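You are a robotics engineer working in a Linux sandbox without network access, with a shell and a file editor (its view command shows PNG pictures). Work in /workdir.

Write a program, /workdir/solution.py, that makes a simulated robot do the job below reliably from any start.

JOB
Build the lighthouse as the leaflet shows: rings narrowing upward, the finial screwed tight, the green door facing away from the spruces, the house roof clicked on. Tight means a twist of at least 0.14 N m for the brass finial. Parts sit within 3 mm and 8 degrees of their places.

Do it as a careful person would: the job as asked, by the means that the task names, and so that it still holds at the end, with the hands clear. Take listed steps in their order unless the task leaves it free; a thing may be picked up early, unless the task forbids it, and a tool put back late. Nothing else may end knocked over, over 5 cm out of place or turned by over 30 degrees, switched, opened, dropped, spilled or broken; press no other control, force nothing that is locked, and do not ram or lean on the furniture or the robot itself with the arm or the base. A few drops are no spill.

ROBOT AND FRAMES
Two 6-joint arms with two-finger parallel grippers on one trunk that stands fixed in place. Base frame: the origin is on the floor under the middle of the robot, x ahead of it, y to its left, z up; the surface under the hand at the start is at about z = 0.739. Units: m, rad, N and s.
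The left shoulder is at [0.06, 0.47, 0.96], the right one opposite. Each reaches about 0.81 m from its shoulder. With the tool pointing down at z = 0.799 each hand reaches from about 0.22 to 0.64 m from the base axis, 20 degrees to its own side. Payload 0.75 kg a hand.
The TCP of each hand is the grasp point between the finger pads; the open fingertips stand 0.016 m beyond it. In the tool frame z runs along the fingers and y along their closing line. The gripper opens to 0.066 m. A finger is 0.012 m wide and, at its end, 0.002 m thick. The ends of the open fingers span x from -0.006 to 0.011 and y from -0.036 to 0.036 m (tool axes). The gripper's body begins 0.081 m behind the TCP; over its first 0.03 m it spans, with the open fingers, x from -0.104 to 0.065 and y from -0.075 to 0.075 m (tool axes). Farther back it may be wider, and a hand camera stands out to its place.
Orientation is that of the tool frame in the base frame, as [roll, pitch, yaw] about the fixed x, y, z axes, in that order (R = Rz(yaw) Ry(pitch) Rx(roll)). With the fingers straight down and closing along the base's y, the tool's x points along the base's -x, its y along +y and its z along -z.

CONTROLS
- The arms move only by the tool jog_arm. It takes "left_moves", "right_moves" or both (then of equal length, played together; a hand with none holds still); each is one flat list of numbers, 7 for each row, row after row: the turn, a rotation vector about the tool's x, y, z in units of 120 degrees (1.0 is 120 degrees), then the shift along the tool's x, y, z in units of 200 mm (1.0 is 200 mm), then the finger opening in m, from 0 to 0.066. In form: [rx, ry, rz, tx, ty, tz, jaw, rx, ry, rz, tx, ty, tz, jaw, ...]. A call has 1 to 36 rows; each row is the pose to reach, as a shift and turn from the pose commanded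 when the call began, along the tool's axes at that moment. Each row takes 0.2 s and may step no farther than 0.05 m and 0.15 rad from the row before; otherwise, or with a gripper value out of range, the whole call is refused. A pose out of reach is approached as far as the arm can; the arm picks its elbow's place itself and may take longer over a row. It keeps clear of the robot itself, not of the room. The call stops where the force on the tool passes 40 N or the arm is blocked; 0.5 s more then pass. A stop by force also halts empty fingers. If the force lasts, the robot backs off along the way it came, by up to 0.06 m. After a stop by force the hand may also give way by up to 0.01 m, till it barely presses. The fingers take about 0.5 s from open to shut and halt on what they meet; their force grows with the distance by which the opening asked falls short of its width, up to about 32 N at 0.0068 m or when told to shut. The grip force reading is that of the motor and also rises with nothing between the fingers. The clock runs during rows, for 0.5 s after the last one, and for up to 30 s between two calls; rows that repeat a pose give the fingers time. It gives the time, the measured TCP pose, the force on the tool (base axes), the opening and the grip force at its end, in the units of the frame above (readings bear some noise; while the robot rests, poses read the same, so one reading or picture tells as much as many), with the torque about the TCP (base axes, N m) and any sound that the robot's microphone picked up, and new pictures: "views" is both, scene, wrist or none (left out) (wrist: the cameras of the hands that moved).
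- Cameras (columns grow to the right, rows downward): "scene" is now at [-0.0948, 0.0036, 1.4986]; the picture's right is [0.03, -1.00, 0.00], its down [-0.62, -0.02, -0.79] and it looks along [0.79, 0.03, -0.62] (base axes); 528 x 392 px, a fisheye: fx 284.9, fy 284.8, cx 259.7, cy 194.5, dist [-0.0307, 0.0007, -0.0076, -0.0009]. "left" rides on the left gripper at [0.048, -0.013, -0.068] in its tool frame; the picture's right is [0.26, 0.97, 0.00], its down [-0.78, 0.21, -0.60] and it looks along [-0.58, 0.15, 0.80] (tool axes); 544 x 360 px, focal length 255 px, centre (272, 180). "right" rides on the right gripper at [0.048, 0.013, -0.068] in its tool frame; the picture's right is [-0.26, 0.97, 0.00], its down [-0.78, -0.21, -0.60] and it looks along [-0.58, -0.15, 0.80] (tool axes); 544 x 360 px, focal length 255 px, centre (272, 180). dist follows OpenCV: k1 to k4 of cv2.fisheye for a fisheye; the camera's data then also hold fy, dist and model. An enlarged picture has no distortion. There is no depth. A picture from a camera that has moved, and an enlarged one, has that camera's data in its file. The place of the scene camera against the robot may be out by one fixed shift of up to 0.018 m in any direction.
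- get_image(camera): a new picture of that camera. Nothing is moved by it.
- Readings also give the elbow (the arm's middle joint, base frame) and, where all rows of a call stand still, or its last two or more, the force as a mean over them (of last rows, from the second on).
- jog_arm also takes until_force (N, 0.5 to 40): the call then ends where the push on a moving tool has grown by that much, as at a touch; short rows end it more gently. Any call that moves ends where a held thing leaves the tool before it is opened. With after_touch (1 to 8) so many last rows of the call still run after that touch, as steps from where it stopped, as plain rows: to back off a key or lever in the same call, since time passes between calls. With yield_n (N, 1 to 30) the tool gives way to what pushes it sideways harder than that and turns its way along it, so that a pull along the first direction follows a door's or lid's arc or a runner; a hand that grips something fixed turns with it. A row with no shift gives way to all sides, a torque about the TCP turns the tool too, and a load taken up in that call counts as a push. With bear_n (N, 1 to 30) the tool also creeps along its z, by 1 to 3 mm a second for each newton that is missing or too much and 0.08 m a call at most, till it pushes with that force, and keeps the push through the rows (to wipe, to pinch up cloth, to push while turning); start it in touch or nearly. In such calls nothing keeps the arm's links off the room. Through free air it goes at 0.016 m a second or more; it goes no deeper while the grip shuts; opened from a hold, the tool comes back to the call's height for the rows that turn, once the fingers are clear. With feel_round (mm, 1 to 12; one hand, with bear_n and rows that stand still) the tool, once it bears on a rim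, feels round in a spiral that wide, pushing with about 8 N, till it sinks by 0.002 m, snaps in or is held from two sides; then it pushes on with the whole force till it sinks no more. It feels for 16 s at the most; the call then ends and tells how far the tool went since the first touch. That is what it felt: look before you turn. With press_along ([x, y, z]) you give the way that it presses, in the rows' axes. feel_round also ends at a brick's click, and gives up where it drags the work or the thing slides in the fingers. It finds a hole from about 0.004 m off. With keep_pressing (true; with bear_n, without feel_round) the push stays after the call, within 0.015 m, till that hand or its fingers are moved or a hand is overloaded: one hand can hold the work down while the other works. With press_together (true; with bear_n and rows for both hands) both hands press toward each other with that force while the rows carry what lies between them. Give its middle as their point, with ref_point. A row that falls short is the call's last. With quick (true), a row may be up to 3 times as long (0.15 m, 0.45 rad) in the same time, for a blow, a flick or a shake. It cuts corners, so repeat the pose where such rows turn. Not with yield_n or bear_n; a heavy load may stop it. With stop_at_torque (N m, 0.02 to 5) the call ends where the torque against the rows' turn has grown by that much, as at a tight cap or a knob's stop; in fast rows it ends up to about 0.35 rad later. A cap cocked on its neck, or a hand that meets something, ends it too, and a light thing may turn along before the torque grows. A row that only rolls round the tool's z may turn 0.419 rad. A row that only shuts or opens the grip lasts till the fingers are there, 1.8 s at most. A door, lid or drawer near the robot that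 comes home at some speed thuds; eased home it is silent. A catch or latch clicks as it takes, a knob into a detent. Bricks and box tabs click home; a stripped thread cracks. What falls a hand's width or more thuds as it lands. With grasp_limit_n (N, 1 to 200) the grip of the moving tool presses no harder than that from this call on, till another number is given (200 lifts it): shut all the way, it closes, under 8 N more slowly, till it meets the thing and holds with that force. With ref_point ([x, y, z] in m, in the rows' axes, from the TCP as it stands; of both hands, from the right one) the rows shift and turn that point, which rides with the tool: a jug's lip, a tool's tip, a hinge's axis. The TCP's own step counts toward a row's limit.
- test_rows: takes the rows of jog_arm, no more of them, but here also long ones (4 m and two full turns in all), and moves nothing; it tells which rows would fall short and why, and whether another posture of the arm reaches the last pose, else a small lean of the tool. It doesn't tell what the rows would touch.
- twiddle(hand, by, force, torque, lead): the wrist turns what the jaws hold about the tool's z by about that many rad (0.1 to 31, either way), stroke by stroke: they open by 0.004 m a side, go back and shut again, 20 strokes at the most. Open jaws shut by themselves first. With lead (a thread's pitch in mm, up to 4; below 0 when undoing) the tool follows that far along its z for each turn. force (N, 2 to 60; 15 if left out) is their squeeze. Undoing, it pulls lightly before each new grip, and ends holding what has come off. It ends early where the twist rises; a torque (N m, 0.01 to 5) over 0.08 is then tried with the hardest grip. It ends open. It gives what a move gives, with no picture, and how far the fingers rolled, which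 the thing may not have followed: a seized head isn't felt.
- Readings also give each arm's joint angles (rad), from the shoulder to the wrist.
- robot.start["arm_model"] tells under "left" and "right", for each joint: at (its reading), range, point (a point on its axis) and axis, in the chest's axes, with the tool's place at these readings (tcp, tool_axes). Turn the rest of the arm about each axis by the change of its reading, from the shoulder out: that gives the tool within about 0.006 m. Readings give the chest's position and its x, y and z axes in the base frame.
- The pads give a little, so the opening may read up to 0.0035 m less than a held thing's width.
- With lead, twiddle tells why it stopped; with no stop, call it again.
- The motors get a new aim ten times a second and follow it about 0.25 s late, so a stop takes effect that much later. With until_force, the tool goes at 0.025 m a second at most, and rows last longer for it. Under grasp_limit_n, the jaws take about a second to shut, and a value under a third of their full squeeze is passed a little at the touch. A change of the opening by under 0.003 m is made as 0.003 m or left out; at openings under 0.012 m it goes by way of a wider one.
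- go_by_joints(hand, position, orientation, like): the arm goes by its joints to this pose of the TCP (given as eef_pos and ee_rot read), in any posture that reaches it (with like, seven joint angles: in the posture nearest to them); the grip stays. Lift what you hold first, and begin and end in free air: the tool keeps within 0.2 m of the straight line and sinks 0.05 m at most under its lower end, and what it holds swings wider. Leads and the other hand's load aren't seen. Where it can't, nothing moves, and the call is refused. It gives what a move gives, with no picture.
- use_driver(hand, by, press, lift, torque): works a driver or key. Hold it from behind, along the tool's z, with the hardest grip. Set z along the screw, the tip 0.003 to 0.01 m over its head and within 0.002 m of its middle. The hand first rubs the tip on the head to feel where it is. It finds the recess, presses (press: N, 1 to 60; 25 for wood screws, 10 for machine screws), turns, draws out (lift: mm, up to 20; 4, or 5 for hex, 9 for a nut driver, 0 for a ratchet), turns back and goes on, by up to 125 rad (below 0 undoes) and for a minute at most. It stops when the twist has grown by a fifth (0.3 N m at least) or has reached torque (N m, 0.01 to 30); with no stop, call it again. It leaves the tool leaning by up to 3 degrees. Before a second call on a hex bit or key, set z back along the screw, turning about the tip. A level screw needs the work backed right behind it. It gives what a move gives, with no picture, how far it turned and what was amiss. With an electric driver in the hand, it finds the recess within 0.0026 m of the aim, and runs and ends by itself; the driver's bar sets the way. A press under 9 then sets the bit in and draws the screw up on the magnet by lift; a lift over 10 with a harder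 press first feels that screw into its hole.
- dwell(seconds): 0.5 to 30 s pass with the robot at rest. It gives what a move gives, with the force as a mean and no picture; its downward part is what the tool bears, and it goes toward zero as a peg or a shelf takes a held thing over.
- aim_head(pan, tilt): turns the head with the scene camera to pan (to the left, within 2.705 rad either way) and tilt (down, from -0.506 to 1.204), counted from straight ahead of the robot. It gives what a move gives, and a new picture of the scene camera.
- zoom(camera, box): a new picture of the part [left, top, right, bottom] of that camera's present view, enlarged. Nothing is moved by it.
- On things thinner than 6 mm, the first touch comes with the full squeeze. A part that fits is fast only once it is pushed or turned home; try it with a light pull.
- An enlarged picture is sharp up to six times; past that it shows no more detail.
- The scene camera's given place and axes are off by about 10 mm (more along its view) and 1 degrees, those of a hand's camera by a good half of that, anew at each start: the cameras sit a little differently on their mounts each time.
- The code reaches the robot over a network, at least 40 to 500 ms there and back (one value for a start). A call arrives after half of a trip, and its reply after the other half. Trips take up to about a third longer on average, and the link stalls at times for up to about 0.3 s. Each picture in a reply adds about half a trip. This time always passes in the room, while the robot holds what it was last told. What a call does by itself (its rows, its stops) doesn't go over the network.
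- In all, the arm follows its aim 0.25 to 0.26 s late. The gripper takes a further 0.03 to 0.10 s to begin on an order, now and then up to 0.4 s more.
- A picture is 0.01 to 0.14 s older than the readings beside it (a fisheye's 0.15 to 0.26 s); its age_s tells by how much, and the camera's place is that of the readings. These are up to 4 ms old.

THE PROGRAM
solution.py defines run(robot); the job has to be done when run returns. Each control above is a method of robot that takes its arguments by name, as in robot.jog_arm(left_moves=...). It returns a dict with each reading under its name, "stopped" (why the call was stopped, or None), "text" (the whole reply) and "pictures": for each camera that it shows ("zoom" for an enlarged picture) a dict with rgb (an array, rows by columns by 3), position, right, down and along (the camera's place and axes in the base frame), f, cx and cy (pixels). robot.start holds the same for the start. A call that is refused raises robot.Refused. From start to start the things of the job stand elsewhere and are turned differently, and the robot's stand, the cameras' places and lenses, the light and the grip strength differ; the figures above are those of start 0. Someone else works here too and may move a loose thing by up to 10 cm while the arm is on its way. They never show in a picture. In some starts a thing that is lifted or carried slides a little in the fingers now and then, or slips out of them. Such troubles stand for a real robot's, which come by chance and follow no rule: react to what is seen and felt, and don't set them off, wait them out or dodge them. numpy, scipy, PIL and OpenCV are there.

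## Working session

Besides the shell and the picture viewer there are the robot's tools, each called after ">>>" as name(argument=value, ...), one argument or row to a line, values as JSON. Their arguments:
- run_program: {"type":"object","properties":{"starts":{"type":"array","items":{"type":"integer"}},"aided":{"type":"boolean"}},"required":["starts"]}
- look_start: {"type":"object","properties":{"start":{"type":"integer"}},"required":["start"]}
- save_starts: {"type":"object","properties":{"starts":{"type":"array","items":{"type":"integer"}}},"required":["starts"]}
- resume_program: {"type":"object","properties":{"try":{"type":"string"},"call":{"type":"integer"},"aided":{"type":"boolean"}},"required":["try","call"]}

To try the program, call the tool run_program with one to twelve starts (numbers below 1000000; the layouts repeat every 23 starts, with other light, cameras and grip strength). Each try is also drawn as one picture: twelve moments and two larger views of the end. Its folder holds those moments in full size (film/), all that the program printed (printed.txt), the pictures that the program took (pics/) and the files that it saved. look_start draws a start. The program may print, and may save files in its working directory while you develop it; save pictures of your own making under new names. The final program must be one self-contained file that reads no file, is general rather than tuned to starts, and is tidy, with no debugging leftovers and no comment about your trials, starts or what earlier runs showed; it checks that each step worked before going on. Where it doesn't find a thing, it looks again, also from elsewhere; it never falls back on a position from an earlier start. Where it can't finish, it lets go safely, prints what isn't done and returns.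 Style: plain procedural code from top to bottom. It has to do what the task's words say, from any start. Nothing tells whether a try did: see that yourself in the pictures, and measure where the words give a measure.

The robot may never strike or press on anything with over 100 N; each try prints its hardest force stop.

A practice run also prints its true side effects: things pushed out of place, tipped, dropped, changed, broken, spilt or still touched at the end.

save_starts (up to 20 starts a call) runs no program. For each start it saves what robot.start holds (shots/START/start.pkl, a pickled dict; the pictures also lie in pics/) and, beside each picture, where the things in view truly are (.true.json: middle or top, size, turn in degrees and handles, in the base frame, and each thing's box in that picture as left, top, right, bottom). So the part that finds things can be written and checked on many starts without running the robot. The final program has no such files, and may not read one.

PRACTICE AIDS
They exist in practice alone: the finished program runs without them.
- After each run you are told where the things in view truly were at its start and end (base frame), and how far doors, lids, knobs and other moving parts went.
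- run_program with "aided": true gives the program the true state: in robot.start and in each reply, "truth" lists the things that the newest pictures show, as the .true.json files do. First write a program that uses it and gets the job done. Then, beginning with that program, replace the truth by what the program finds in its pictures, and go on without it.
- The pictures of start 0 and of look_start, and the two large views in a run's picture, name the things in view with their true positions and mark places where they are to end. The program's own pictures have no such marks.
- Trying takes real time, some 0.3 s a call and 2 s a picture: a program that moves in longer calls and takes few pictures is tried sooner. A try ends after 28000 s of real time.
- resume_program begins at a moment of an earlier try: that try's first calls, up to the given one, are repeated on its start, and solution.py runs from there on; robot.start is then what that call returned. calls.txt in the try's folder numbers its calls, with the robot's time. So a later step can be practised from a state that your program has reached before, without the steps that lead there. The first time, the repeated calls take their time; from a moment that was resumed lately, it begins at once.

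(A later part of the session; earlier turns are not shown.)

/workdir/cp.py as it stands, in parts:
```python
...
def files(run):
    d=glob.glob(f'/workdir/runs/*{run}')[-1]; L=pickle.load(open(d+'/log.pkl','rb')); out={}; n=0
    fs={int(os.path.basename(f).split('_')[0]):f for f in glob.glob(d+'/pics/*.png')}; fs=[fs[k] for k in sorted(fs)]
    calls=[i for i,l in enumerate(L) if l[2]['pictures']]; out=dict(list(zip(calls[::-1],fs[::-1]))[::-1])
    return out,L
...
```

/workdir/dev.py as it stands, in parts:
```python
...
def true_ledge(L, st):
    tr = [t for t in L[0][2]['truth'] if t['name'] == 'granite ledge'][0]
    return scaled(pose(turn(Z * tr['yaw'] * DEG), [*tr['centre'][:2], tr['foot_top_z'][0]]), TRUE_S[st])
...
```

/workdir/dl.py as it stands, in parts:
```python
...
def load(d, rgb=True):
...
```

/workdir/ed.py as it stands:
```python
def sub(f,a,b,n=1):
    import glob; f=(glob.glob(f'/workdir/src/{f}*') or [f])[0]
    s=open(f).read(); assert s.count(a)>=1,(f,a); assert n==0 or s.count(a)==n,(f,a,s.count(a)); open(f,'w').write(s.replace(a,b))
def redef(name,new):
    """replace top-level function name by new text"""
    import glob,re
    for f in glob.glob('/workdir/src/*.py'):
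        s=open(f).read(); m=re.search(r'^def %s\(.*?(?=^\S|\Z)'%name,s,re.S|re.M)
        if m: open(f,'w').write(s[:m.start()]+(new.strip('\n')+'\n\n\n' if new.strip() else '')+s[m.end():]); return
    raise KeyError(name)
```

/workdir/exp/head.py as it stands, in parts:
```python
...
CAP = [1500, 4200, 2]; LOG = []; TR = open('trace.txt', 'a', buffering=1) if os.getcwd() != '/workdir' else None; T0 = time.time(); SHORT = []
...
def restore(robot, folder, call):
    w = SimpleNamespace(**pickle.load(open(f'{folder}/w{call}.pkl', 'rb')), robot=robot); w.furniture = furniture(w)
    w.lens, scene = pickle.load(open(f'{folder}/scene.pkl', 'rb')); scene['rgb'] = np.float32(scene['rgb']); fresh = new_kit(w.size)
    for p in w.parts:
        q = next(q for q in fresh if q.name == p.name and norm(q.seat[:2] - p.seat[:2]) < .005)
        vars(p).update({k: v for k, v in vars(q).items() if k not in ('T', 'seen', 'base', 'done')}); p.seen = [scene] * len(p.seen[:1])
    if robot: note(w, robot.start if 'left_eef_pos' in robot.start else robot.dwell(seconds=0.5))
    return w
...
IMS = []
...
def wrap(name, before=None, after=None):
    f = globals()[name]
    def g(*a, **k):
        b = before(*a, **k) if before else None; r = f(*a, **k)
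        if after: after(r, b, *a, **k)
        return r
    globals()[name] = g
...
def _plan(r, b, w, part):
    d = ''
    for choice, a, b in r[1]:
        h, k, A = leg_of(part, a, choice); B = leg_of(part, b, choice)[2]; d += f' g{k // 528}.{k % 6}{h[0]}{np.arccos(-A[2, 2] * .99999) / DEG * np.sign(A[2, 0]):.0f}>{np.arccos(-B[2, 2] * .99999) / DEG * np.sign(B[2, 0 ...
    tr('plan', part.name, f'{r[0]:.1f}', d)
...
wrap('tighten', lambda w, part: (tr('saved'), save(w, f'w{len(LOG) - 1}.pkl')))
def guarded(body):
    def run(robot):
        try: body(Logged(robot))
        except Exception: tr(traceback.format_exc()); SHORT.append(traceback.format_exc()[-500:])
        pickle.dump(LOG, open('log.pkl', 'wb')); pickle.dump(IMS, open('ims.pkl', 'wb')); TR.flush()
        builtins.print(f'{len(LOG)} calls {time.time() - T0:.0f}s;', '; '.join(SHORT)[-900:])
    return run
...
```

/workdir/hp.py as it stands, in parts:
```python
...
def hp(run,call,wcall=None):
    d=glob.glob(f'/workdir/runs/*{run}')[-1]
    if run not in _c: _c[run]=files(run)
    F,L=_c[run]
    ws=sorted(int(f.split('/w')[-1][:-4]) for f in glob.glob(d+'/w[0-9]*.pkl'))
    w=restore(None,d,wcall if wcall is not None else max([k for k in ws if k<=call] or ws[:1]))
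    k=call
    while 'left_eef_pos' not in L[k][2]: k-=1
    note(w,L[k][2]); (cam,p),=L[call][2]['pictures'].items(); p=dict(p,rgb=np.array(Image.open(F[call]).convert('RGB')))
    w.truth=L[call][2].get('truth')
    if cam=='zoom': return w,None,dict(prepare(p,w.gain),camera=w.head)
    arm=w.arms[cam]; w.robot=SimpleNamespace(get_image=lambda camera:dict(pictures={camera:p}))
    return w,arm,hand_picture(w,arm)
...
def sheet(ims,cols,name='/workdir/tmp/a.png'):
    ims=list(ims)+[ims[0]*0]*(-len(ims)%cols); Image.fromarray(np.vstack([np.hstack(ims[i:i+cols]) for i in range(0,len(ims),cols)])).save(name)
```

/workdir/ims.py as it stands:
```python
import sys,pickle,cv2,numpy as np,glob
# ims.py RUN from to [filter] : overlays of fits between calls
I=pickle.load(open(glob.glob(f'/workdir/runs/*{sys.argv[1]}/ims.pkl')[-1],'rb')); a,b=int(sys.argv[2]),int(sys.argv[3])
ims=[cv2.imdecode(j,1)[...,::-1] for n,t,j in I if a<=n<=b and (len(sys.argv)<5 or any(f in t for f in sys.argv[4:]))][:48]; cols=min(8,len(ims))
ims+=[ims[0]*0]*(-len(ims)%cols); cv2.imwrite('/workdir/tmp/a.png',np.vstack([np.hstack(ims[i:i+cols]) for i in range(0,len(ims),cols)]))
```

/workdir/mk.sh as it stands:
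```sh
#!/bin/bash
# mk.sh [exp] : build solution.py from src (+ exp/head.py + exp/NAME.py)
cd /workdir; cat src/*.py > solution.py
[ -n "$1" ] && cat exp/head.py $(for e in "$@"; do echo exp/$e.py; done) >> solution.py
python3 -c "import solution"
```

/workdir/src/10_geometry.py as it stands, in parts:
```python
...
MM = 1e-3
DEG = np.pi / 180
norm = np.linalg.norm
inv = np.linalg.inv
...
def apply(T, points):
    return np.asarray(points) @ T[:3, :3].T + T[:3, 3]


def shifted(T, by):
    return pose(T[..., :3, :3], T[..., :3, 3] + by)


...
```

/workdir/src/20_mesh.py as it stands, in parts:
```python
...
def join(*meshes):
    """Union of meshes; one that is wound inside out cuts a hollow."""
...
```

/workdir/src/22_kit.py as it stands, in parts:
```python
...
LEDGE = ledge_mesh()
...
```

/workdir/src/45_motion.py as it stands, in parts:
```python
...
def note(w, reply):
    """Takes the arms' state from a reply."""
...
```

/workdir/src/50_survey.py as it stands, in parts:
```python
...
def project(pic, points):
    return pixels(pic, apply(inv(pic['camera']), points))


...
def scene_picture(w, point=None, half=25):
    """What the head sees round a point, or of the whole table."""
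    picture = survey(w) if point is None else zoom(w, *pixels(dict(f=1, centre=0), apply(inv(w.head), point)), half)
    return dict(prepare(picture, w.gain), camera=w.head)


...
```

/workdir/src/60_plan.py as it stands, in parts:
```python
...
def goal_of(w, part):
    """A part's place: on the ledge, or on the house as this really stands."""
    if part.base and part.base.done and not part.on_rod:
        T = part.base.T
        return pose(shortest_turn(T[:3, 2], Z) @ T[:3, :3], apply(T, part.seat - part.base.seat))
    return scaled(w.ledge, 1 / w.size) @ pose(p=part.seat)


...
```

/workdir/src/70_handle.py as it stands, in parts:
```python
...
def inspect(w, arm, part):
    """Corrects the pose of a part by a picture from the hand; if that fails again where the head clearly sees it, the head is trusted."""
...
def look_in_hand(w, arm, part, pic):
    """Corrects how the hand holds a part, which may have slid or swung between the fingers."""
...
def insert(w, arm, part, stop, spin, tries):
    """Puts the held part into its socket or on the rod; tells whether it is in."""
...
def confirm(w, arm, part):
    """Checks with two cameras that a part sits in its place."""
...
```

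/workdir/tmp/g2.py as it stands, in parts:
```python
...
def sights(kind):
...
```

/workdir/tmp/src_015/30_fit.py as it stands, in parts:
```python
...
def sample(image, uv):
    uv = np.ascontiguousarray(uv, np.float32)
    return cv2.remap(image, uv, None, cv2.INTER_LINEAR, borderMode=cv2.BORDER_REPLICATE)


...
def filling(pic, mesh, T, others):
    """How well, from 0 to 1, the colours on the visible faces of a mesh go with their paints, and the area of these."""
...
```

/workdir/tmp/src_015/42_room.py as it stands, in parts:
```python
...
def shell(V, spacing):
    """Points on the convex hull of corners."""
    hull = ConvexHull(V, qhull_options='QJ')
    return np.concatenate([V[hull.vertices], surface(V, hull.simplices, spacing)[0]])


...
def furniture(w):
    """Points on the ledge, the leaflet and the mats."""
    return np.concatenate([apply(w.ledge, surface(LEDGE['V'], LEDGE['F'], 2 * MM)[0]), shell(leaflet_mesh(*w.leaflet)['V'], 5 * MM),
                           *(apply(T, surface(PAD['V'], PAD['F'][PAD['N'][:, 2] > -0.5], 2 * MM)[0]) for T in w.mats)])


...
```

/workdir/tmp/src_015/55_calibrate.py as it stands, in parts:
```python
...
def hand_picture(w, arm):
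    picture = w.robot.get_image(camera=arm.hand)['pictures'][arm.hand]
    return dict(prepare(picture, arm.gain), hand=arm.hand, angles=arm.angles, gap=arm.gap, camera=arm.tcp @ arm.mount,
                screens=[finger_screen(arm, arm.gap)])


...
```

View /workdir/tmp/a.png

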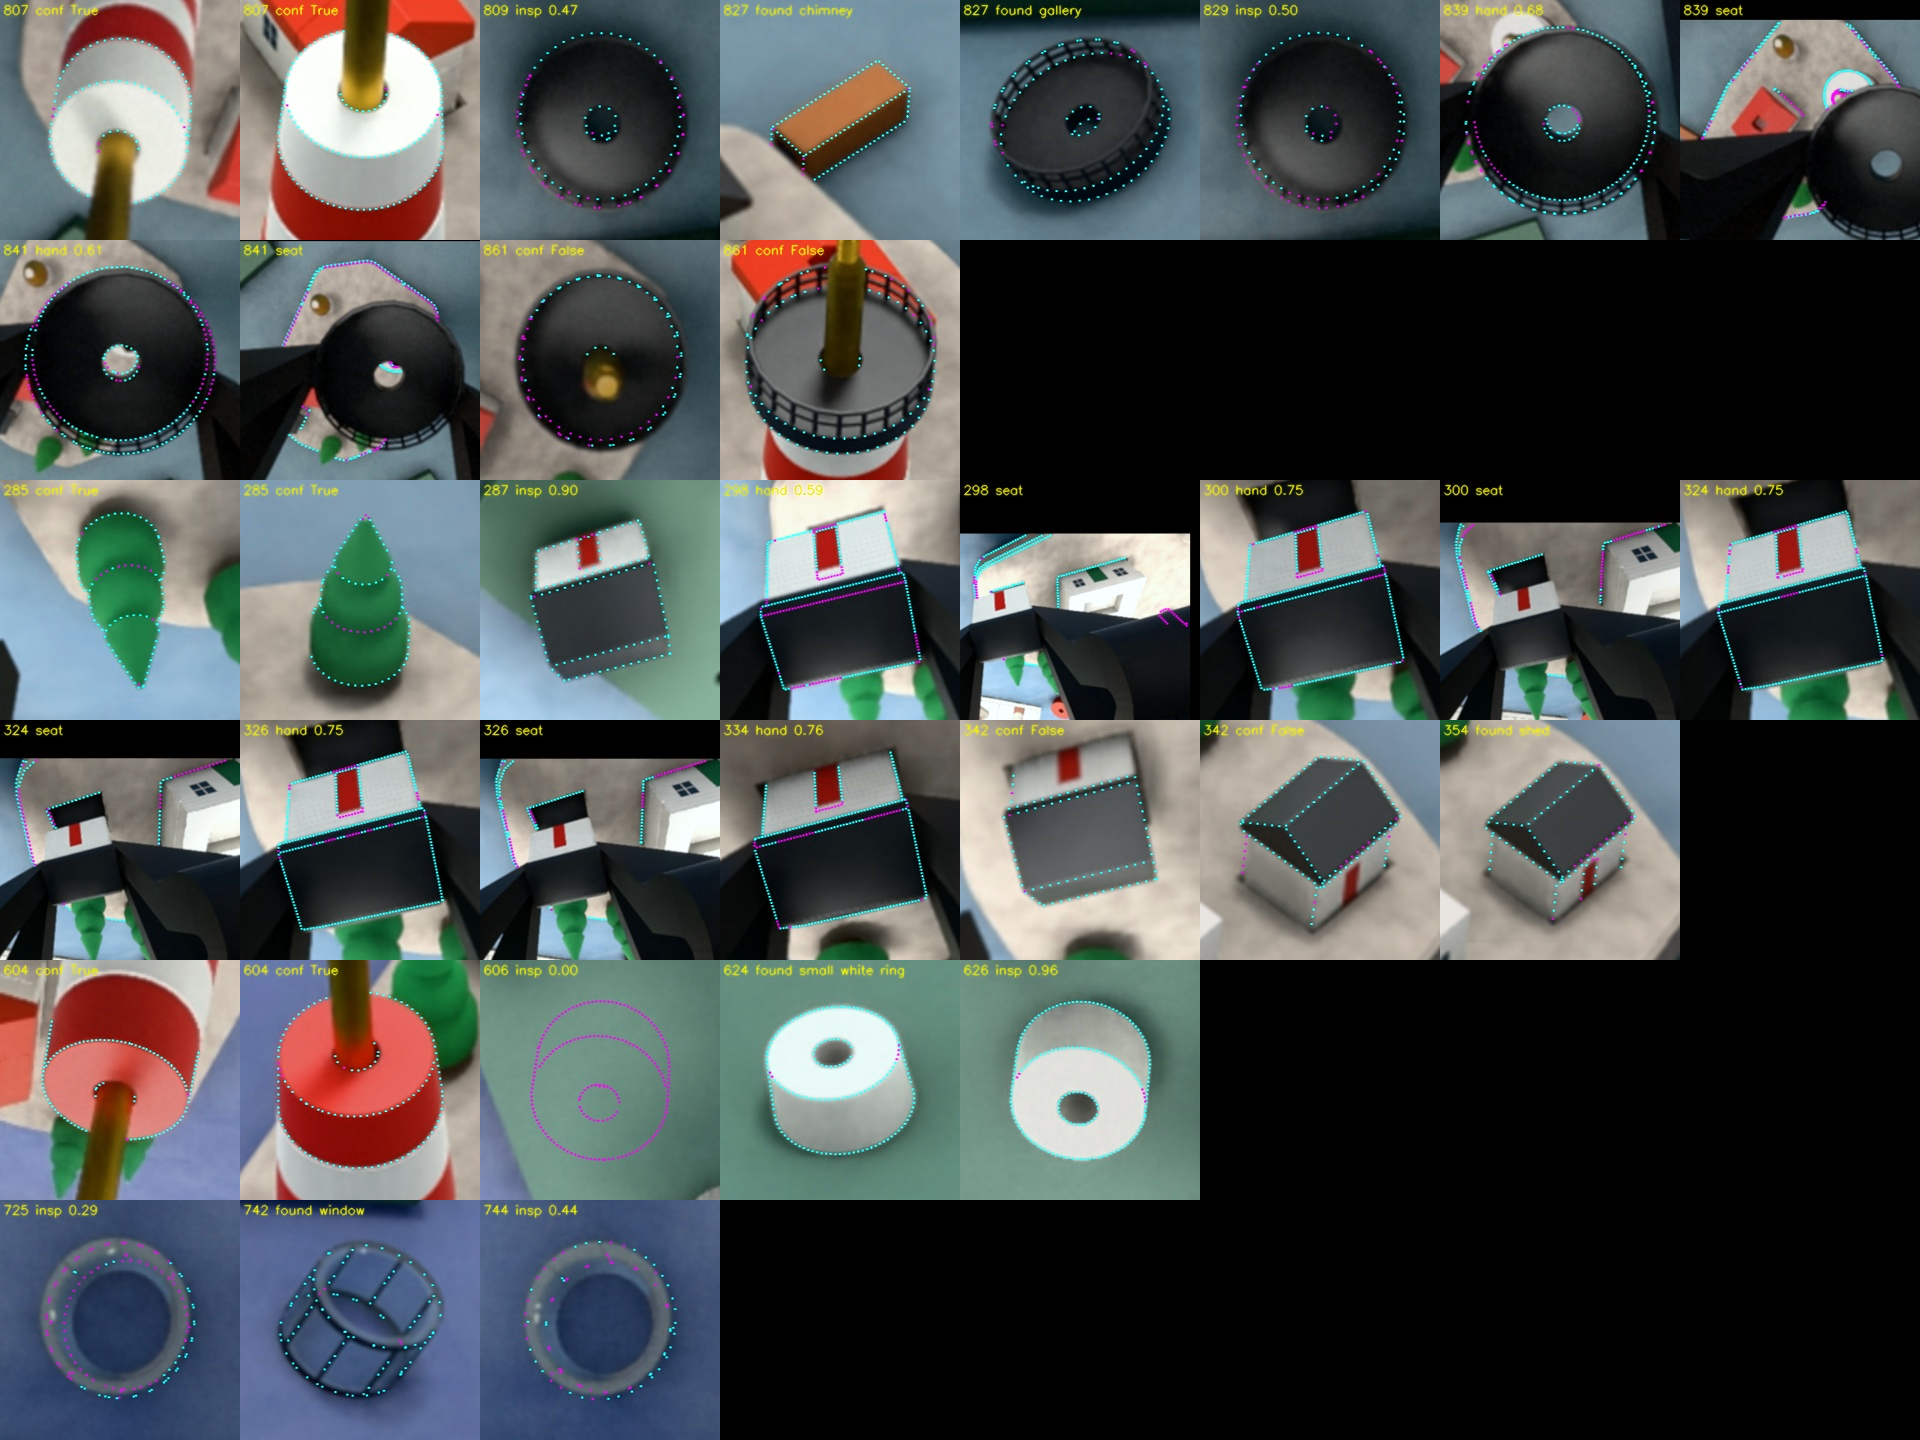

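```bash
cd /workdir && cat rp.py; cat par.sh; cat tmp/d1.py; cat src/20_mesh.py | sed -n '55,95p'
```

```text
from dev import *
cv2.setNumThreads(1)
class Replay:
    class Refused(Exception): pass
    def __init__(s, d):
        s.L = load(d, False); s.k = 0; s.start = s.get()
    def get(s):
        r = s.L[s.k][2]
        for p in r['pictures'].values(): p['rgb'] = np.array(Image.open(p['file']).convert('RGB'))
        return r
    def __getattr__(s, name):
        def f(**kw):
            if name == 'jog_arm' and s.L[s.k + 1][0] != name: return s.last
            s.k += 1
            while s.L[s.k][0] != name: s.k += 1
            while name == 'jog_arm' and s.L[s.k + 1][0] == name: s.k += 1
            r = s.get()
            if 'left_eef_pos' in r: s.last = r
            return r
        return f
#!/bin/bash
# par.sh script args... : run script on each arg, two at a time
export OMP_NUM_THREADS=1 OPENBLAS_NUM_THREADS=1
s=$1; shift; printf '%s\n' "$@" | xargs -P2 -n1 python3 $s
exec(open('dev.py').read())
cv2.setNumThreads(1)
NAMES={'tower plinth':'plinth','railed gallery':'gallery','amber lens':'lens','lantern window':'window','lantern dome':'dome','keeper house':'house','brick chimney':'chimney','oil shed':'shed','toy spruce':'spruce'}
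def world(st):
    M=pickle.load(open(f'tmp/mos{st}.pkl','rb'))
    w=SimpleNamespace(table=M['W'][2,3],parts=[]); m=dict(M['m']); c=M['cam']; m.update(right=c[:3,0],down=c[:3,1],along=c[:3,2],position=c[:3,3])
    pic=find_furniture(w,m); w.size=w.ledge[2,2]; w.parts=new_kit(w.size); w.truth=M['truth']
    return w,pic
def report(w,st):
    out=[]
    for p in w.parts:
        if p.T is None: out.append(f'{p.name} MISSING'); continue
        P=apply(p.T,p.shell); c=apply(p.T,(p.shell.min(0)+p.shell.max(0))/2); tilt=np.arccos(np.clip(p.T[2,2],-1,1))/DEG
        ts=[t for t in w.truth if NAMES.get(t['name'],t['name'])==p.name]; e=''
        bad=p.found.support<.72
        if ts:
            t=min(ts,key=lambda t:norm(c-t['centre'])); d=(c-t['centre'])/MM
            if p.name!='spruce' or norm(d)<30: e=f"{np.round(d)} true tilt {t['tilt']}"; bad|=norm(d)>5 or abs(tilt-t['tilt'])>4
        if bad: out.append(f'{p.name} e{p.effort} s{p.found.support:.2f} tilt {tilt:.0f} {e}')
    print(st,' | '.join(out))
if __name__=='__main__':
    for st in map(int,sys.argv[1:]):
        w,pic=world(st); t=time.time(); find_parts(w,pic); print(round(time.time()-t),'s',end=' '); report(w,st)
        ims=[draw(p.found.sights,170,text=f'{p.name[:12]} {p.found.support:.2f}') if p.T is not None else np.zeros((170,170,3),np.uint8) for p in w.parts]
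        sheet(ims,10,f'tmp/det{st}.png')
        pickle.dump([p.T for p in w.parts],open(f'tmp/det{st}.pkl','wb'))

def patch(x, y, z, width, height, paint):
    """A door or window painted on a wall that faces along y."""
    ring = np.array([[1, 0, 1], [1, 0, -1], [-1, 0, -1], [-1, 0, 1]]) * [width / 2, 0, height / 2]
    return loft(np.array([ring * 0 - 0.02 * Y, ring, ring * 0 + 0.02 * Y]) + [x, y, z], paint)


def rounded(corners, radius, inset):
    """Outline of a convex polygon with rounded corners, moved inward by inset."""
    c = np.array(corners, float)
    after = unit(np.roll(c, -1, 0) - c) @ [[0, -1], [1, 0]]
    before = np.roll(after, 1, 0)
    centres = c - radius * (before + after) / (1 + (before * after).sum(1, keepdims=True))
    t = np.linspace(0, 1, 4)[None, :, None]
    return (centres[:, None] + (radius - inset) * unit(before[:, None] * (1 - t) + after[:, None] * t)).reshape(-1, 2)


def showing(mesh, edges):
    """The mesh with only some of its edges to be looked for."""
    return {**mesh, **{k: mesh[k][edges] for k in ('edges', 'sides', 'sharp')}}


def dent(mesh):
    """A hollow without the edges of its mouth, which hardly show."""
    return showing(mesh, mesh['V'][mesh['edges'], 2].max(1) < mesh['V'][:, 2].max())


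def hoop(d, z):
    return lathe([(d - 0.1, z), (d, z - 0.03), (d, z + 0.03), (d - 0.1, z)], WIRE)


def tube(profile, paint):
    """A body of revolution with the bore for the rod."""
    return lathe([(11, profile[0][1]), *profile, (11, profile[-1][1]), (11, profile[0][1])], paint)
```

```bash
cd /workdir && python3 - <<'EOF'
from ed import *
sub('exp/head.py',"def guarded(body):","""CASES = []
def snap(name):
    def f(w, *a):
        part = next(x for x in a if hasattr(x, 'seat') and hasattr(x, 'mesh')); arm = next((x.hand for x in a if hasattr(x, 'flaws')), None)
        CASES.append(dict(name=name, call=len(LOG) - 1, part=[p is part for p in w.parts].index(True), hand=arm, ledge=w.ledge, mats=list(w.mats),
                          parts=[dict(T=p.T, done=p.done, fast=p.fast, missed=list(p.missed), seen=[s.get('call') for s in p.seen]) for p in w.parts],
                          held={h: x.held for h, x in w.arms.items()}))
    wrap(name, f)
for _n in ('inspect', 'look_in_hand', 'confirm', 'locate', 'take'): snap(_n)
wrap('scene_picture', None, lambda r, b, *a: r.update(call=len(LOG) - 1))
def guarded(body):""")
sub('exp/head.py',"pickle.dump(IMS, open('ims.pkl', 'wb'));","pickle.dump(IMS, open('ims.pkl', 'wb')); pickle.dump(CASES, open('cases.pkl', 'wb'));")
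sub('exp/head.py',"np.arccos(-A[2, 2] * .99999)","np.arccos(np.clip(-A[2, 2], -1, 1))")
sub('exp/head.py',"np.arccos(-B[2, 2] * .99999)","np.arccos(np.clip(-B[2, 2], -1, 1))")
EOF
./mk.sh full && cp solution.py tmp/sol019.py && cat > tmp/rec.py <<'EOF'
import sys,os,glob,shutil
sys.path[:0]=['/workdir/tmp','/workdir']
from cp import files
from PIL import Image
import numpy as np
run=sys.argv[1]; F,L=files(run); os.makedirs(f'/workdir/tmp/rec_{run}',exist_ok=True); os.chdir(f'/workdir/tmp/rec_{run}')
import sol019 as S
S.CAP[1]=1e9
class R:
    class Refused(Exception): pass
    def __init__(s): s.k=0; s.start=s.get()
    def get(s):
        r=dict(L[s.k][2]); r['pictures']={c:dict(p,rgb=np.array(Image.open(F[s.k]).convert('RGB')) if s.k else np.zeros((392,528,3) if c=='scene' else (360,544,3),np.uint8)) for c,p in r['pictures'].items()}; return r
    def __getattr__(s,name):
        def f(**kw):
            s.k+=1; assert L[s.k][0]==name,(s.k,name,L[s.k][0])
            if L[s.k][2]['text'].startswith('REFUSED'): raise s.Refused(L[s.k][2]['text'])
            return s.get()
        return f
S.run(R()); shutil.copy('cases.pkl',f'/workdir/runs/{run}/cases.pkl')
EOF
(time ./par.sh tmp/rec.py 019_start3 019_start7 019_start5 019_start0) > tmp/rec.out 2>&1 &
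cd /workdir; awk '$1>=925 && $1<=985' runs/019_start7/trace.txt | grep -v "  on \|  appr\|sits" | cut -c1-120 | head -14; python3 ims.py 019_start7 807 830; cp tmp/a.png tmp/b.png; python3 ims.py 019_start7 724 807;  python3 -c "
import cv2,numpy as np
I=[cv2.imread(f'/workdir/tmp/{c}.png') for c in 'ba']; W=max(i.shape[1] for i in I)
cv2.imwrite('/workdir/tmp/a.png',np.vstack([np.pad(i,((0,0),(0,W-i.shape[1]),(0,0))) for i in I]))"
```

```text
927 found dome [573.  294.3 754.5] tilt 0 0.95
927 plan dome 1.6  g0.4l-8>-8G0
929 inspect [-1.2  0.8 -5.1] [179.8  -9.    0.6] 0.84 tilt 180
929 plan dome inf 
929 PRINT dome: no grasp leads to its place
947 found dome [573.  294.3 754.5] tilt 0 0.95
947 plan dome 1.6  g0.4l-8>-8G0
949 inspect [-0.4  0.4 -0.4] [ 0.  -0.   0.1] 0.94 tilt 0
949 plan dome 1.7  g0.4l-8>-8G0
955 grip 0.0 () gap 37.0 off [-1.1  0.2 -0.9] F [ 0.7 -0.2  1.4]
959 inhand [1.1 0.3 2.1] [ 0.5 -0.2 -0.1] 0.93
959 seat [-1.9  3.2 -1.5] [-0.4 -0.   0.1] [(0, 0.0), (78, 0.47), (124, 0.65)]
961 inhand [ 0.   0.  -0.2] [ 0.1  0.2 -0. ] 0.95
961 seat [-0.9  1.8 -1.4] [-0.2 -0.1 -0.3] [(8, 0.55), (96, 0.47), (112, 0.65)]
```

View /workdir/tmp/a.png

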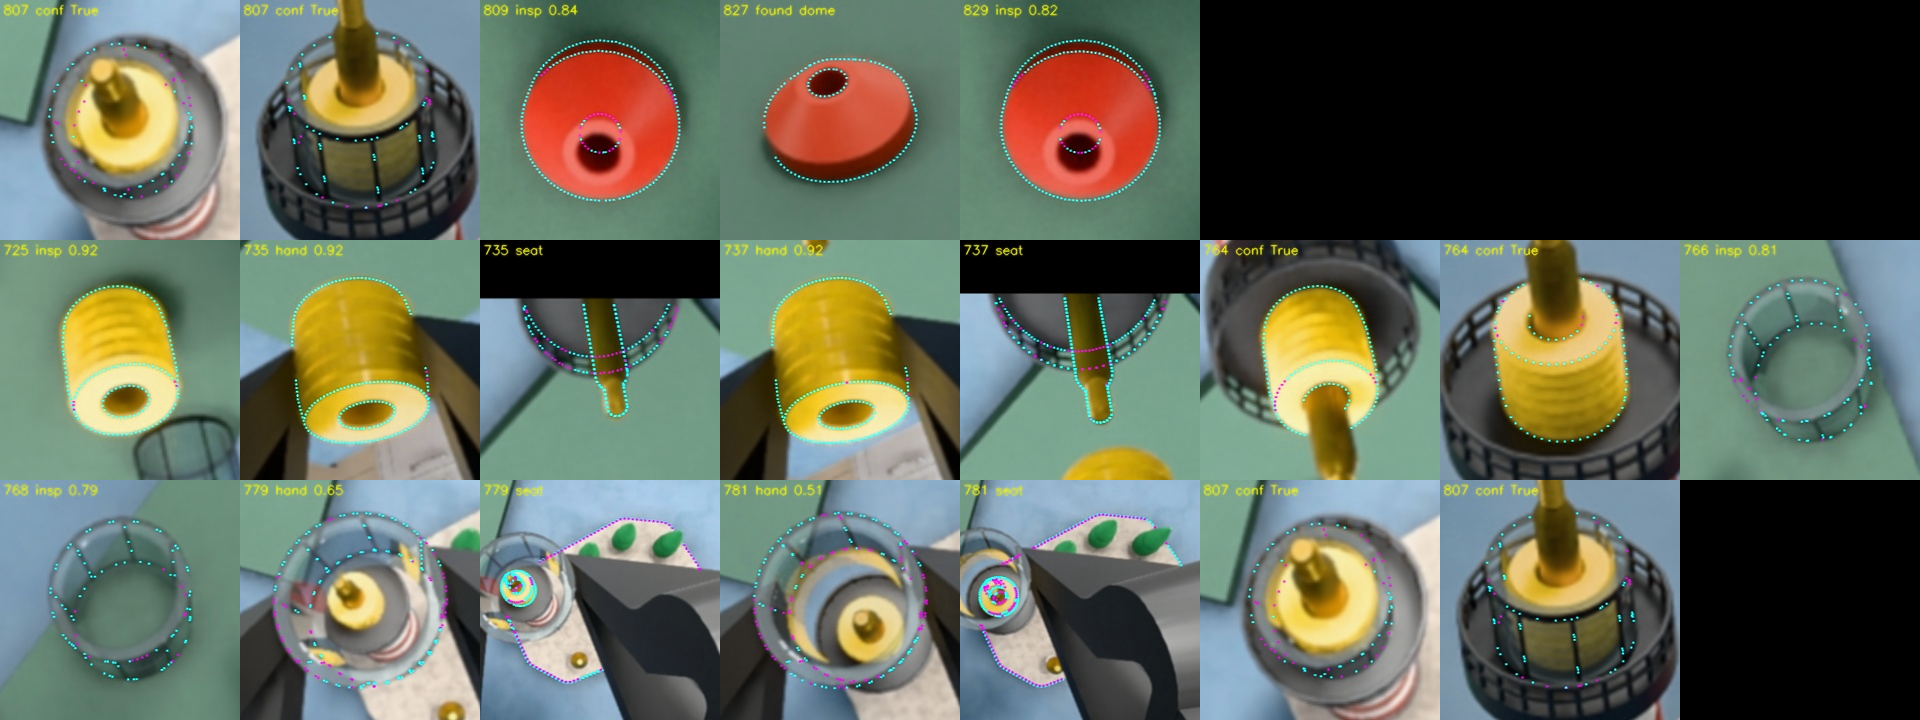

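```bash
cd /workdir && sed -n 1,54p src/20_mesh.py; sleep 420; cat tmp/rec.out; tail -qn1 tmp/rec_019_start*/trace.txt | cut -c1-100
```

```text
# ---------------------------------------------------------------- shapes

(RED, GREEN, BRASS, AMBER, BRICK, WOOD, BARK, WHITE, GREY, BLACK, STONE, SHADE, MAT, SHEEN, DARK, WIRE) = range(16)


def loft(rings, paints):
    """Closed mesh through anticlockwise rings of points (mm), with one paint for each band."""
    rings = np.asarray(rings, float)
    k, n = rings.shape[:2]
    V = rings.reshape(-1, 3)
    _, first, same = np.unique(V.round(6) + 0.0, axis=0, return_index=True, return_inverse=True)
    a = first[same.ravel()].reshape(k, n)
    b = np.roll(a, -1, axis=1)
    F = np.concatenate([np.stack([a[:-1], b[:-1], b[1:]], -1), np.stack([a[:-1], b[1:], a[1:]], -1)], 1)
    F, paint = F.reshape(-1, 3), np.repeat(np.broadcast_to(paints, k - 1), 2 * n)
    proper = (F != np.roll(F, 1, axis=1)).all(1)
    F, paint = F[proper], paint[proper]
    N = unit(np.cross(V[F[:, 1]] - V[F[:, 0]], V[F[:, 2]] - V[F[:, 0]]))
    halves = np.sort(np.stack([F, np.roll(F, -1, axis=1)], -1).reshape(-1, 2), axis=1)
    order = np.lexsort(halves.T)
    sides = (order // 3).reshape(-1, 2)
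    sharp = ((N[sides[:, 0]] * N[sides[:, 1]]).sum(1) < 0.6) | (paint[sides[:, 0]] != paint[sides[:, 1]])
    return dict(V=V * MM, F=F, N=N, paint=paint, edges=halves[order[::2]], sides=sides, sharp=sharp)


def join(*meshes):
    """Union of meshes; one that is wound inside out cuts a hollow."""
    out = dict(meshes[0])
    for m in meshes[1:]:
        offset = dict(F=len(out['V']), edges=len(out['V']), sides=len(out['F']))
        out = {k: np.concatenate([out[k], m[k] + offset[k] if k in offset else m[k]]) for k in out}
    return out


def lathe(profile, paints, at=(0, 0), n=32):
    """Body of revolution from (diameter, height) pairs."""
    a = np.arange(n) * 2 * np.pi / n
    circle = np.stack([np.cos(a), np.sin(a), 0 * a], 1) * (1 + (np.pi / n) ** 2 / 3) / 2
    return loft([circle * d + [*at, z] for d, z in profile], paints)


def block(profile, paints, at=(0, 0)):
    """Body of rectangular sections from (length, width, height) triples."""
    square = np.array([[1, 1, 0], [-1, 1, 0], [-1, -1, 0], [1, -1, 0]]) / 2
    return loft([square * [l, w, 0] + [*at, z] for l, w, z in profile], paints)


def prism(section, length, paint):
    """A section of (y, z) pairs drawn out along x."""
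    ring = np.pad(np.array(section, float), ((0, 0), (1, 0)))
    middle = ring * 0 + ring.mean(0)
    half = X * length / 2
    return loft([middle - half, ring - half, ring + half, middle + half], paint)

1118 calls 257s; 99 ledge moved 12.9; 342 unconfirmed shed; 809 dome: no grasp leads to its place; 829 dome: no grasp leads to its place; 849 dome: no grasp leads to its place; 869 dome: no grasp leads to its place; 889 dome: no grasp leads to its place; 909 dome: no grasp leads to its place; 929 dome: no grasp leads to its place; 1116 ledge moved 4.2
503 sits False [ -9.4 -11.9  -0. ] [  0.   -0.  -94.2]
809 PRINT gallery: it is not where it was
1117 confirm True [0.63, 0.76]
```

```bash
cd /workdir && cat > ct.py <<'EOF'
# offline cases: for run,c in cases(name,*runs): w,arm,part=setup(run,c)
from hp import *
import functools
cv2.setNumThreads(1)
NAMES={'tower plinth':'plinth','railed gallery':'gallery','amber lens':'lens','lantern window':'window','lantern dome':'dome','keeper house':'house','brick chimney':'chimney','oil shed':'shed','toy spruce':'spruce'}
fl=functools.cache(files)
def folder(run): return glob.glob(f'/workdir/runs/*{run}')[-1]
class Pics:
    class Refused(Exception): pass
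    def __init__(s,run,k): s.F,s.L=fl(run); s.k=k
    def last(s): return next(l[2] for l in s.L[s.k::-1] if 'left_eef_pos' in l[2])
    def __getattr__(s,name):
        def f(**kw):
            if name not in ('zoom','get_image'): return dict(s.last(),stopped=None,text='')
            s.k+=1
            while s.L[s.k][0]!=name: s.k+=1
            r=dict(s.L[s.k][2]); r['pictures']={c:dict(p,rgb=np.array(Image.open(s.F[s.k]).convert('RGB'))) for c,p in r['pictures'].items()}; return r
        return f
@functools.cache
def base(run):
    d=folder(run); return restore(None,d,min(int(f.split('/w')[-1][:-4]) for f in glob.glob(d+'/w[0-9]*.pkl')))
@functools.lru_cache(4)
def scene(run,call):
    w=SimpleNamespace(**vars(base(run))); w.robot=Pics(run,call-11); return scene_picture(w)
def cases(name,*runs):
    return [(run,c) for run in runs for c in pickle.load(open(folder(run)+'/cases.pkl','rb')) if c['name']==name]
def setup(run,c):
    b=base(run); w=SimpleNamespace(**vars(b)); w.arms={h:SimpleNamespace(**vars(a)) for h,a in b.arms.items()}
    w.parts=[SimpleNamespace(**{**vars(p),**s,'missed':list(s['missed']),'seen':[]}) for p,s in zip(b.parts,c['parts'])]
    for p in w.parts:
        if p.base: p.base=w.parts[[q is p.base for q in b.parts].index(True)]
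    part=w.parts[c['part']]; part.seen=[scene(run,k) for k in c['parts'][c['part']]['seen'] if k and c['name'] in ('inspect',)]
    w.ledge,w.mats=c['ledge'],list(c['mats']); w.robot=Pics(run,c['call']); note(w,w.robot.last())
    if c['name'] in ('take','locate'): w.furniture=furniture(w)
    for h,a in w.arms.items(): a.held=c['held'][h]
    return w,w.arms.get(c['hand']),part
def truths(run,call):
    out={}
    for l in fl(run)[1][:call+1]:
        if l[2]['pictures']:
            now={}
            for t in l[2].get('truth') or []: now.setdefault(NAMES.get(t['name'],t['name']),[]).append(t)
            out.update(now)
    return out
def error(run,call,w,part,T):
    """position error in the ledge's terms, tilt error, yaw error"""
    tr=truths(run,call); led=tr['granite ledge'][0]
    if part.name not in tr: return None
    off=apply(w.ledge,(LEDGE['V'].min(0)*[1,1,0]+LEDGE['V'].max(0))/2)-led['centre']
    c=apply(T,(part.shell.min(0)+part.shell.max(0))/2)-off; t=min(tr[part.name],key=lambda t:norm(c-t['centre'])); d=(c-t['centre'])/MM
    if part.name=='spruce' and norm(d)>25: return None
    n=360/len(part.turns); yaw=(np.arctan2(T[1,0],T[0,0])/DEG-t['yaw']+n/2)%n-n/2
    return np.array([*d,np.arccos(np.clip(T[2,2],-1,1))/DEG-t['tilt'],yaw*(not part.round and t['tilt']<30)])
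def show(n=48,cols=8,name='/workdir/tmp/a.png'):
    ims=[cv2.imdecode(j,1) for _,t,j in S.IMS][:n]; sheet(ims,min(cols,len(ims)),name)
EOF
sleep 200; cat tmp/rec.out | cut -c1-80
```

```text
1118 calls 257s; 99 ledge moved 12.9; 342 unconfirmed shed; 809 dome: no grasp l
1177 calls 329s; 111 ledge moved 23.1; 432 unconfirmed chimney; 444 chimney: no 
```

```bash
cd /workdir && cat > tmp/door.py <<'EOF'
import sys; sys.path.insert(0,'/workdir')
from ct import *
ims=[]
for run,c in cases('look_in_hand','019_start7','019_start5'):
    if base(run).parts[c['part']].name not in('shed','house') or c['call'] in (324,326): continue
    w,arm,part=setup(run,c); w.robot.k-=1; pic=hand_picture(w,arm); f=look_in_hand(w,arm,part,pic)
    y=-12.1 if part.name=='shed' else -20.1
    x,z=np.meshgrid(np.arange(-18,18,.1),np.arange(32,-4,-.1)); Pn=np.stack([x,0*x+y,z],-1)*MM*w.size
    im=sample(pic['rgb'],project(pic,apply(arm.tcp@arm.held,Pn))).clip(0,255).astype(np.uint8)
    for zz in range(0,31,5): im[int((32-zz)*10),::4]=(0,255,255)
    for xx in (-10,-5,0,5,10): im[::4,int((xx+18)*10)]=(0,255,255)
    ims.append(im); P(run,c['call'],part.name,(inv(arm.tcp@arm.held)@pic['camera'])[:3,3]/MM)
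sheet(ims,6)
EOF
python3 tmp/door.py
```

```text
019_start7 235 house [-38.5   9.8 100.3]
019_start7 237 house [-38.9   9.5 100. ]
019_start7 245 house [-37.9   9.  100.6]
019_start7 298 shed [-10.3 -67.7  79.3]
019_start7 300 shed [-12.  -60.7  82.8]
019_start7 334 shed [-11.3 -61.1  83.1]
019_start5 167 shed [ 13.9 -23.2  98.1]
019_start5 189 shed [  0.1 -13.9 104.3]
019_start5 191 shed [ -1.1 -10.1 105. ]
019_start5 200 shed [-22.9  -9.4  99.5]
019_start5 202 shed [-22.5  -9.6  99.4]
019_start5 204 shed [-22.5  -9.6  99.4]
019_start5 213 shed [-28.5 -10.1  95.8]
019_start5 298 house [-47.3  12.9  85.3]
019_start5 300 house [-47.6  12.7  85.3]
019_start5 310 house [-47.7  12.2  85.6]
```

View /workdir/tmp/a.png

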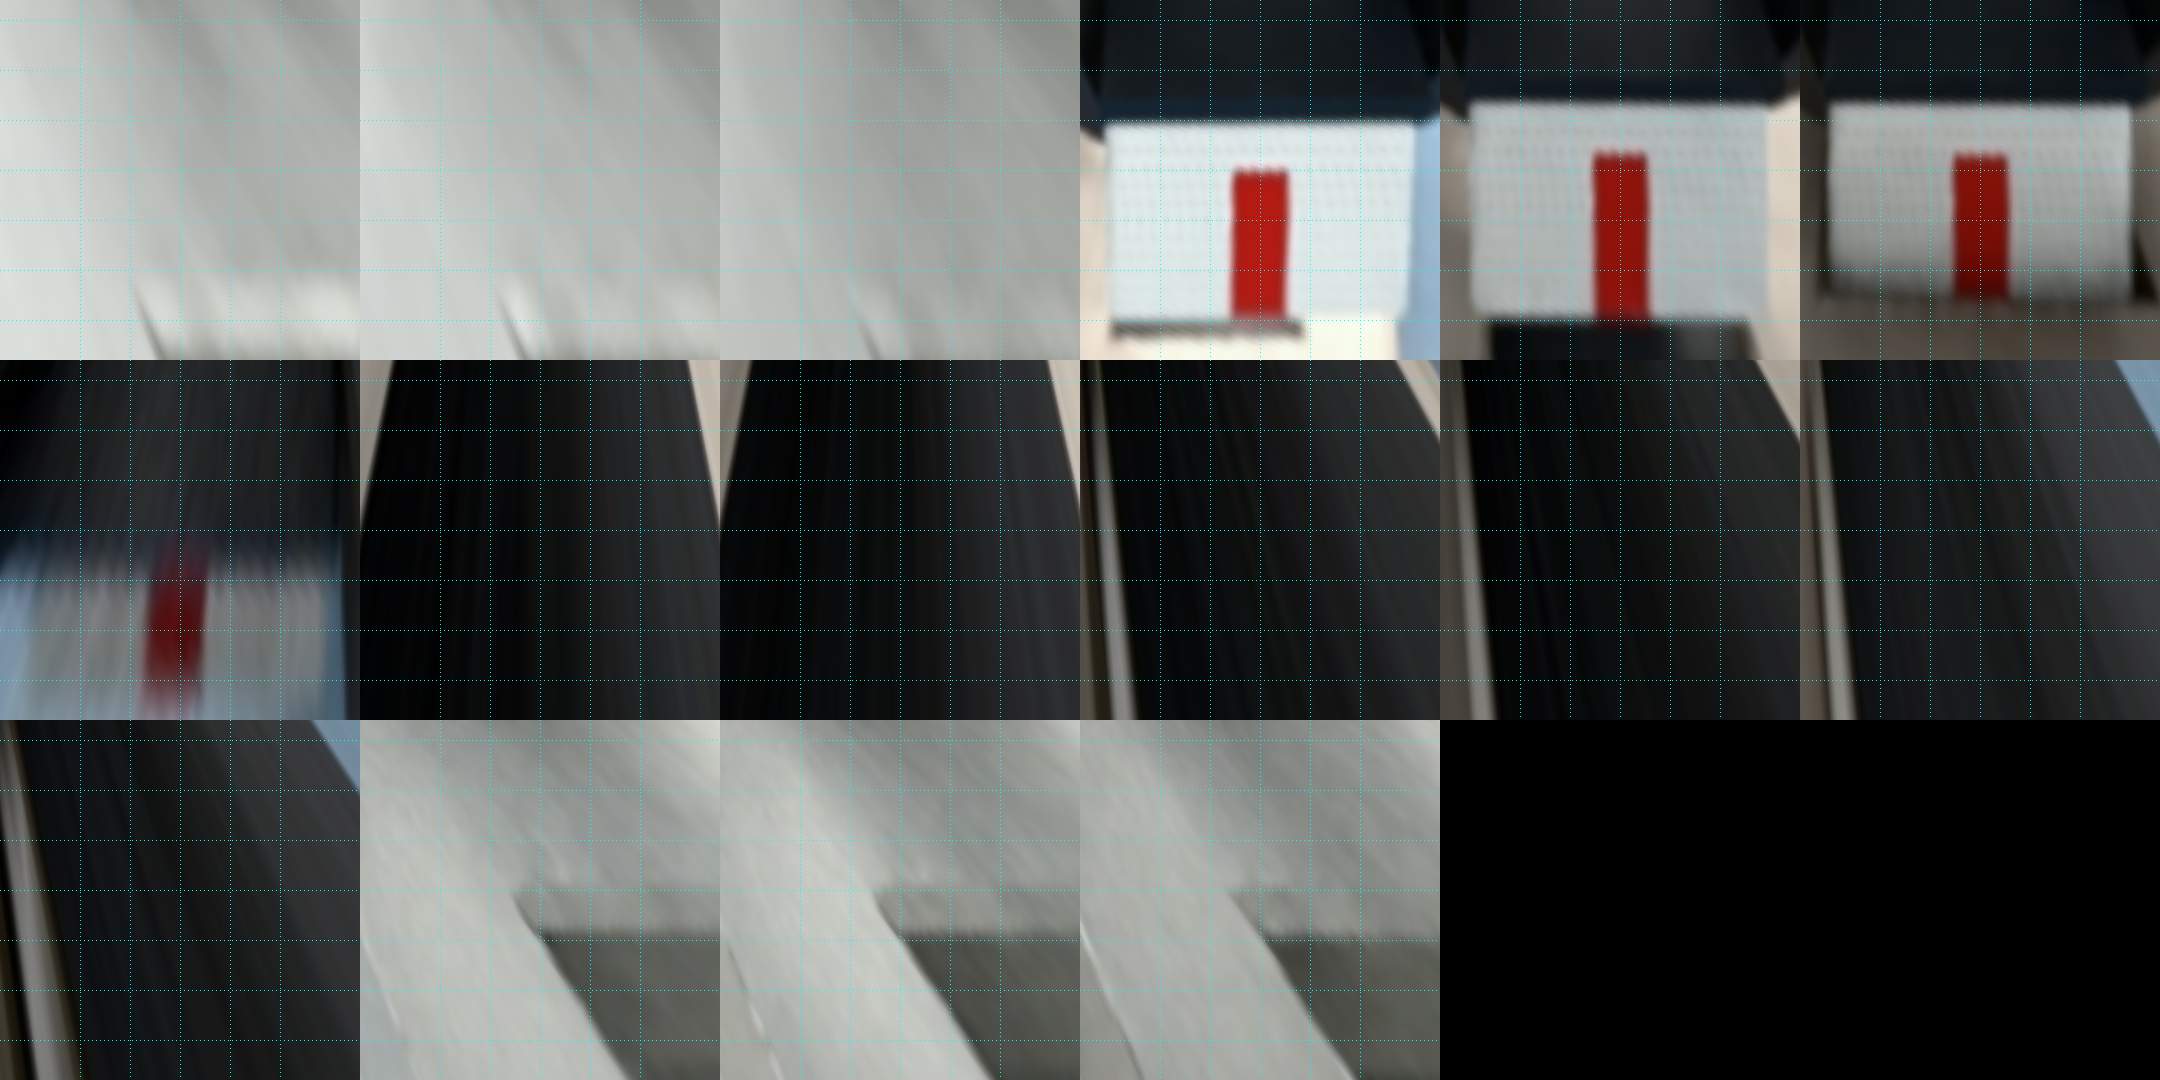

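```bash
cd /workdir && cat tmp/rec.out | cut -c1-60; ls runs/019*/cases.pkl; cat > tmp/dd.py <<'EOF'
import sys; sys.path.insert(0,'/workdir')
from ct import *
run,c=[x for x in cases('inspect','019_start7') if x[1]['call']==808][0]
w,arm,part=setup(run,c); f0=S.fit_part
def g(*a,**k):
    r=f0(*a,**k); P(f'tilt {np.arccos(min(r.T[2,2],1))/DEG:.0f}',apply(r.T,part.middle)/MM,round(r.score/MM),[round(float(s["support"]),2) for s in r.sights],[np.round(filling(s['pic'],part.mesh,inv(s['pic']['camera'])@r.T,s['others']),4).tolist() for s in r.sights]); return r
S.fit_part=g; S.inspect(w,arm,part)
EOF
python3 tmp/dd.py
```

```text
1118 calls 257s; 99 ledge moved 12.9; 342 unconfirmed shed; 
1177 calls 329s; 111 ledge moved 23.1; 432 unconfirmed chimn
runs/019_start5/cases.pkl
runs/019_start7/cases.pkl
tilt 0 [572.2 295.  761.7] 126 [0.95, 0.96] [[0.9478, 0.001], [0.9845, 0.0011]]
tilt 0 [572.2 295.  761.7] 129 [0.95, 0.96] [[0.9477, 0.001], [0.9843, 0.0011]]
tilt 0 [572.2 295.  761.7] 129 [0.95, 0.96] [[0.9474, 0.001], [0.9841, 0.0011]]
tilt 180 [571.9 295.1 756.5] 132 [0.82, 0.84] [[0.9256, 0.001], [0.9468, 0.0011]]
tilt 180 [568.3 293.9 764.1] 13 [0.82, 0.4] [[0.8217, 0.001], [0.849, 0.0012]]
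tilt 180 [571.3 295.2 758. ] -12 [0.32, 0.79] [[0.9114, 0.0011], [0.9303, 0.0011]]
```

```bash
cd /workdir && cat > tmp/reg.py <<'EOF'
import sys; sys.path.insert(0,'/workdir')
from ct import *
# reg.py kind runs(comma) names(comma|all) [thresh]
kind=sys.argv[1]; runs=[os.path.basename(os.path.dirname(f)) for r in sys.argv[2].split(',') for f in sorted(glob.glob(f'/workdir/runs/{r}*/cases.pkl'))]; names=sys.argv[3].split(',')
rows={}; last=[None]
def keep(name):
    f=getattr(S,name)
    def g(*a,**k): last[0]=f(*a,**k); return last[0]
    setattr(S,name,g)
keep('refine')
for run,c in cases(kind,*runs):
    name=base(run).parts[c['part']].name
    if names!=['all'] and not any(n in name for n in names): continue
    if run=='019_start3' and 488<c['call']<892: continue
    w,arm,part=setup(run,c); n=len(S.IMS); flag=''
    if kind=='inspect':
        try: S.inspect(w,arm,part)
        except Mishap: flag='LOST'
        T,sup=last[0].T,f'{last[0].support:.2f}'; low=last[0].support<.6
    elif kind=='look_in_hand':
        w.robot.k-=1; f=S.look_in_hand(w,arm,part,hand_picture(w,arm)); T=arm.tcp@arm.held; s=f.sights[0]['support']; sup=f'{s:.2f}'; low=s<.55
    else:
        f=S.confirm(w,arm,part); T=f.T; sup='/'.join(f"{s['support']:.2f}" for s in f.sights)+f" d{np.round(apply(T-goal_of(w,part),part.middle)/MM,1)}"; flag='' if part.done else 'UNCONF'
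        low=max(s['support'] for s in f.sights)<.72 or norm(apply(T-goal_of(w,part),part.middle))>1.8*MM
    e=error(run,w.robot.k,w,part,T); bad=flag or low or e is not None and (norm(e[:3])>4.5 or abs(e[3])>4 or abs(e[4])>4)
    rows.setdefault(name,[]).append(sup.split(' ')[0])
    if bad or len(sys.argv)>4: P(run[-7:],c['call'],name,sup,flag,None if e is None else np.round(e))
    else: del S.IMS[n:]
if names!=['all']:
    for k,v in rows.items(): P(k,*v)
if S.IMS: show(name=f'/workdir/tmp/{kind}.png')
EOF
sleep 120; cat tmp/rec.out | cut -c1-60; time python3 tmp/reg.py confirm 019 all
```

```text
1118 calls 257s; 99 ledge moved 12.9; 342 unconfirmed shed; 
1177 calls 329s; 111 ledge moved 23.1; 432 unconfirmed chimn
973 calls 152s; 99 ledge moved 3.6; 606 small white ring: it
_start0 718 lens 0.85/0.91 d[-1.4  0.3  2.1]  [-1.  1.  3.  1. -0.]
_start0 771 window 0.41/0.62 d[-0.5  1.1  0.4]  [1. 1. 1. 3. 0.]
_start5 427 chimney 0.12/0.06 d[-0.2  0.2 -4.4] UNCONF [-119.   15.   66.   88.   -0.]
_start5 755 small red ring 0.96/0.93 d[ 0.8 -0.  -1.7]  [ 1. -1. -0.  0.  0.]
_start5 856 gallery 0.59/0.78 d[ 1.5 -0.  -2.8] UNCONF [ 2. -2. -2.  2. -0.]
_start7 337 shed 0.92/0.84 d[ 0.2  0.6 -0.9] UNCONF [   0.   -0.    0.    1. -179.]
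_start7 431 chimney 0.95/0.83 d[0.2 0.1 2.2]  [-0. -0. -0.  0. -1.]
_start7 584 medium red ring 0.93/0.93 d[ 0.6  0.6 -1.8]  [ 1. -0. -1.  1.  0.]
_start7 718 gallery 0.64/0.82 d[ 0.6  0.  -2. ]  [ 1.  0. -2.  1. -0.]
real	0m21.695s
user	0m22.107s
sys	0m0.184s
```

```bash
cd /workdir && cat > tmp/g.py <<'EOF'
import sys; sys.path.insert(0,'/workdir')
from ct import *
ims=[]
for run,c in cases('confirm','019_start5','019_start7','019_start0'):
    if base(run).parts[c['part']].name not in('gallery','window'): continue
    w,arm,part=setup(run,c); f=S.confirm(w,arm,part); pic=f.sights[1]['pic']
    T=goal_of(w,part); T=shifted(T,(part.base.T-goal_of(w,part.base))[:3,3]*[1,1,1])
    # unwrap the near half of the cylinder
    a0=np.arctan2(*(inv(T)@pic['camera'])[1::-1,3]); r=(26.3 if part.name=='gallery' else 17)
    a,z=np.meshgrid(a0+np.linspace(-1.2,1.2,400),np.arange(34,-6,-.1)); Pn=np.stack([r*np.cos(a),r*np.sin(a),z],-1)*MM*w.size
    im=(sample(pic['rgb'],project(pic,apply(T,Pn))).clip(0,255)/255)**.6*255; im=im.astype(np.uint8)
    for zz in range(0,31,5): im[int((34-zz)*10),::8]=(0,255,255)
    ims.append(im)
sheet(ims,5)
EOF
python3 tmp/g.py
```

```text
(no output)
```

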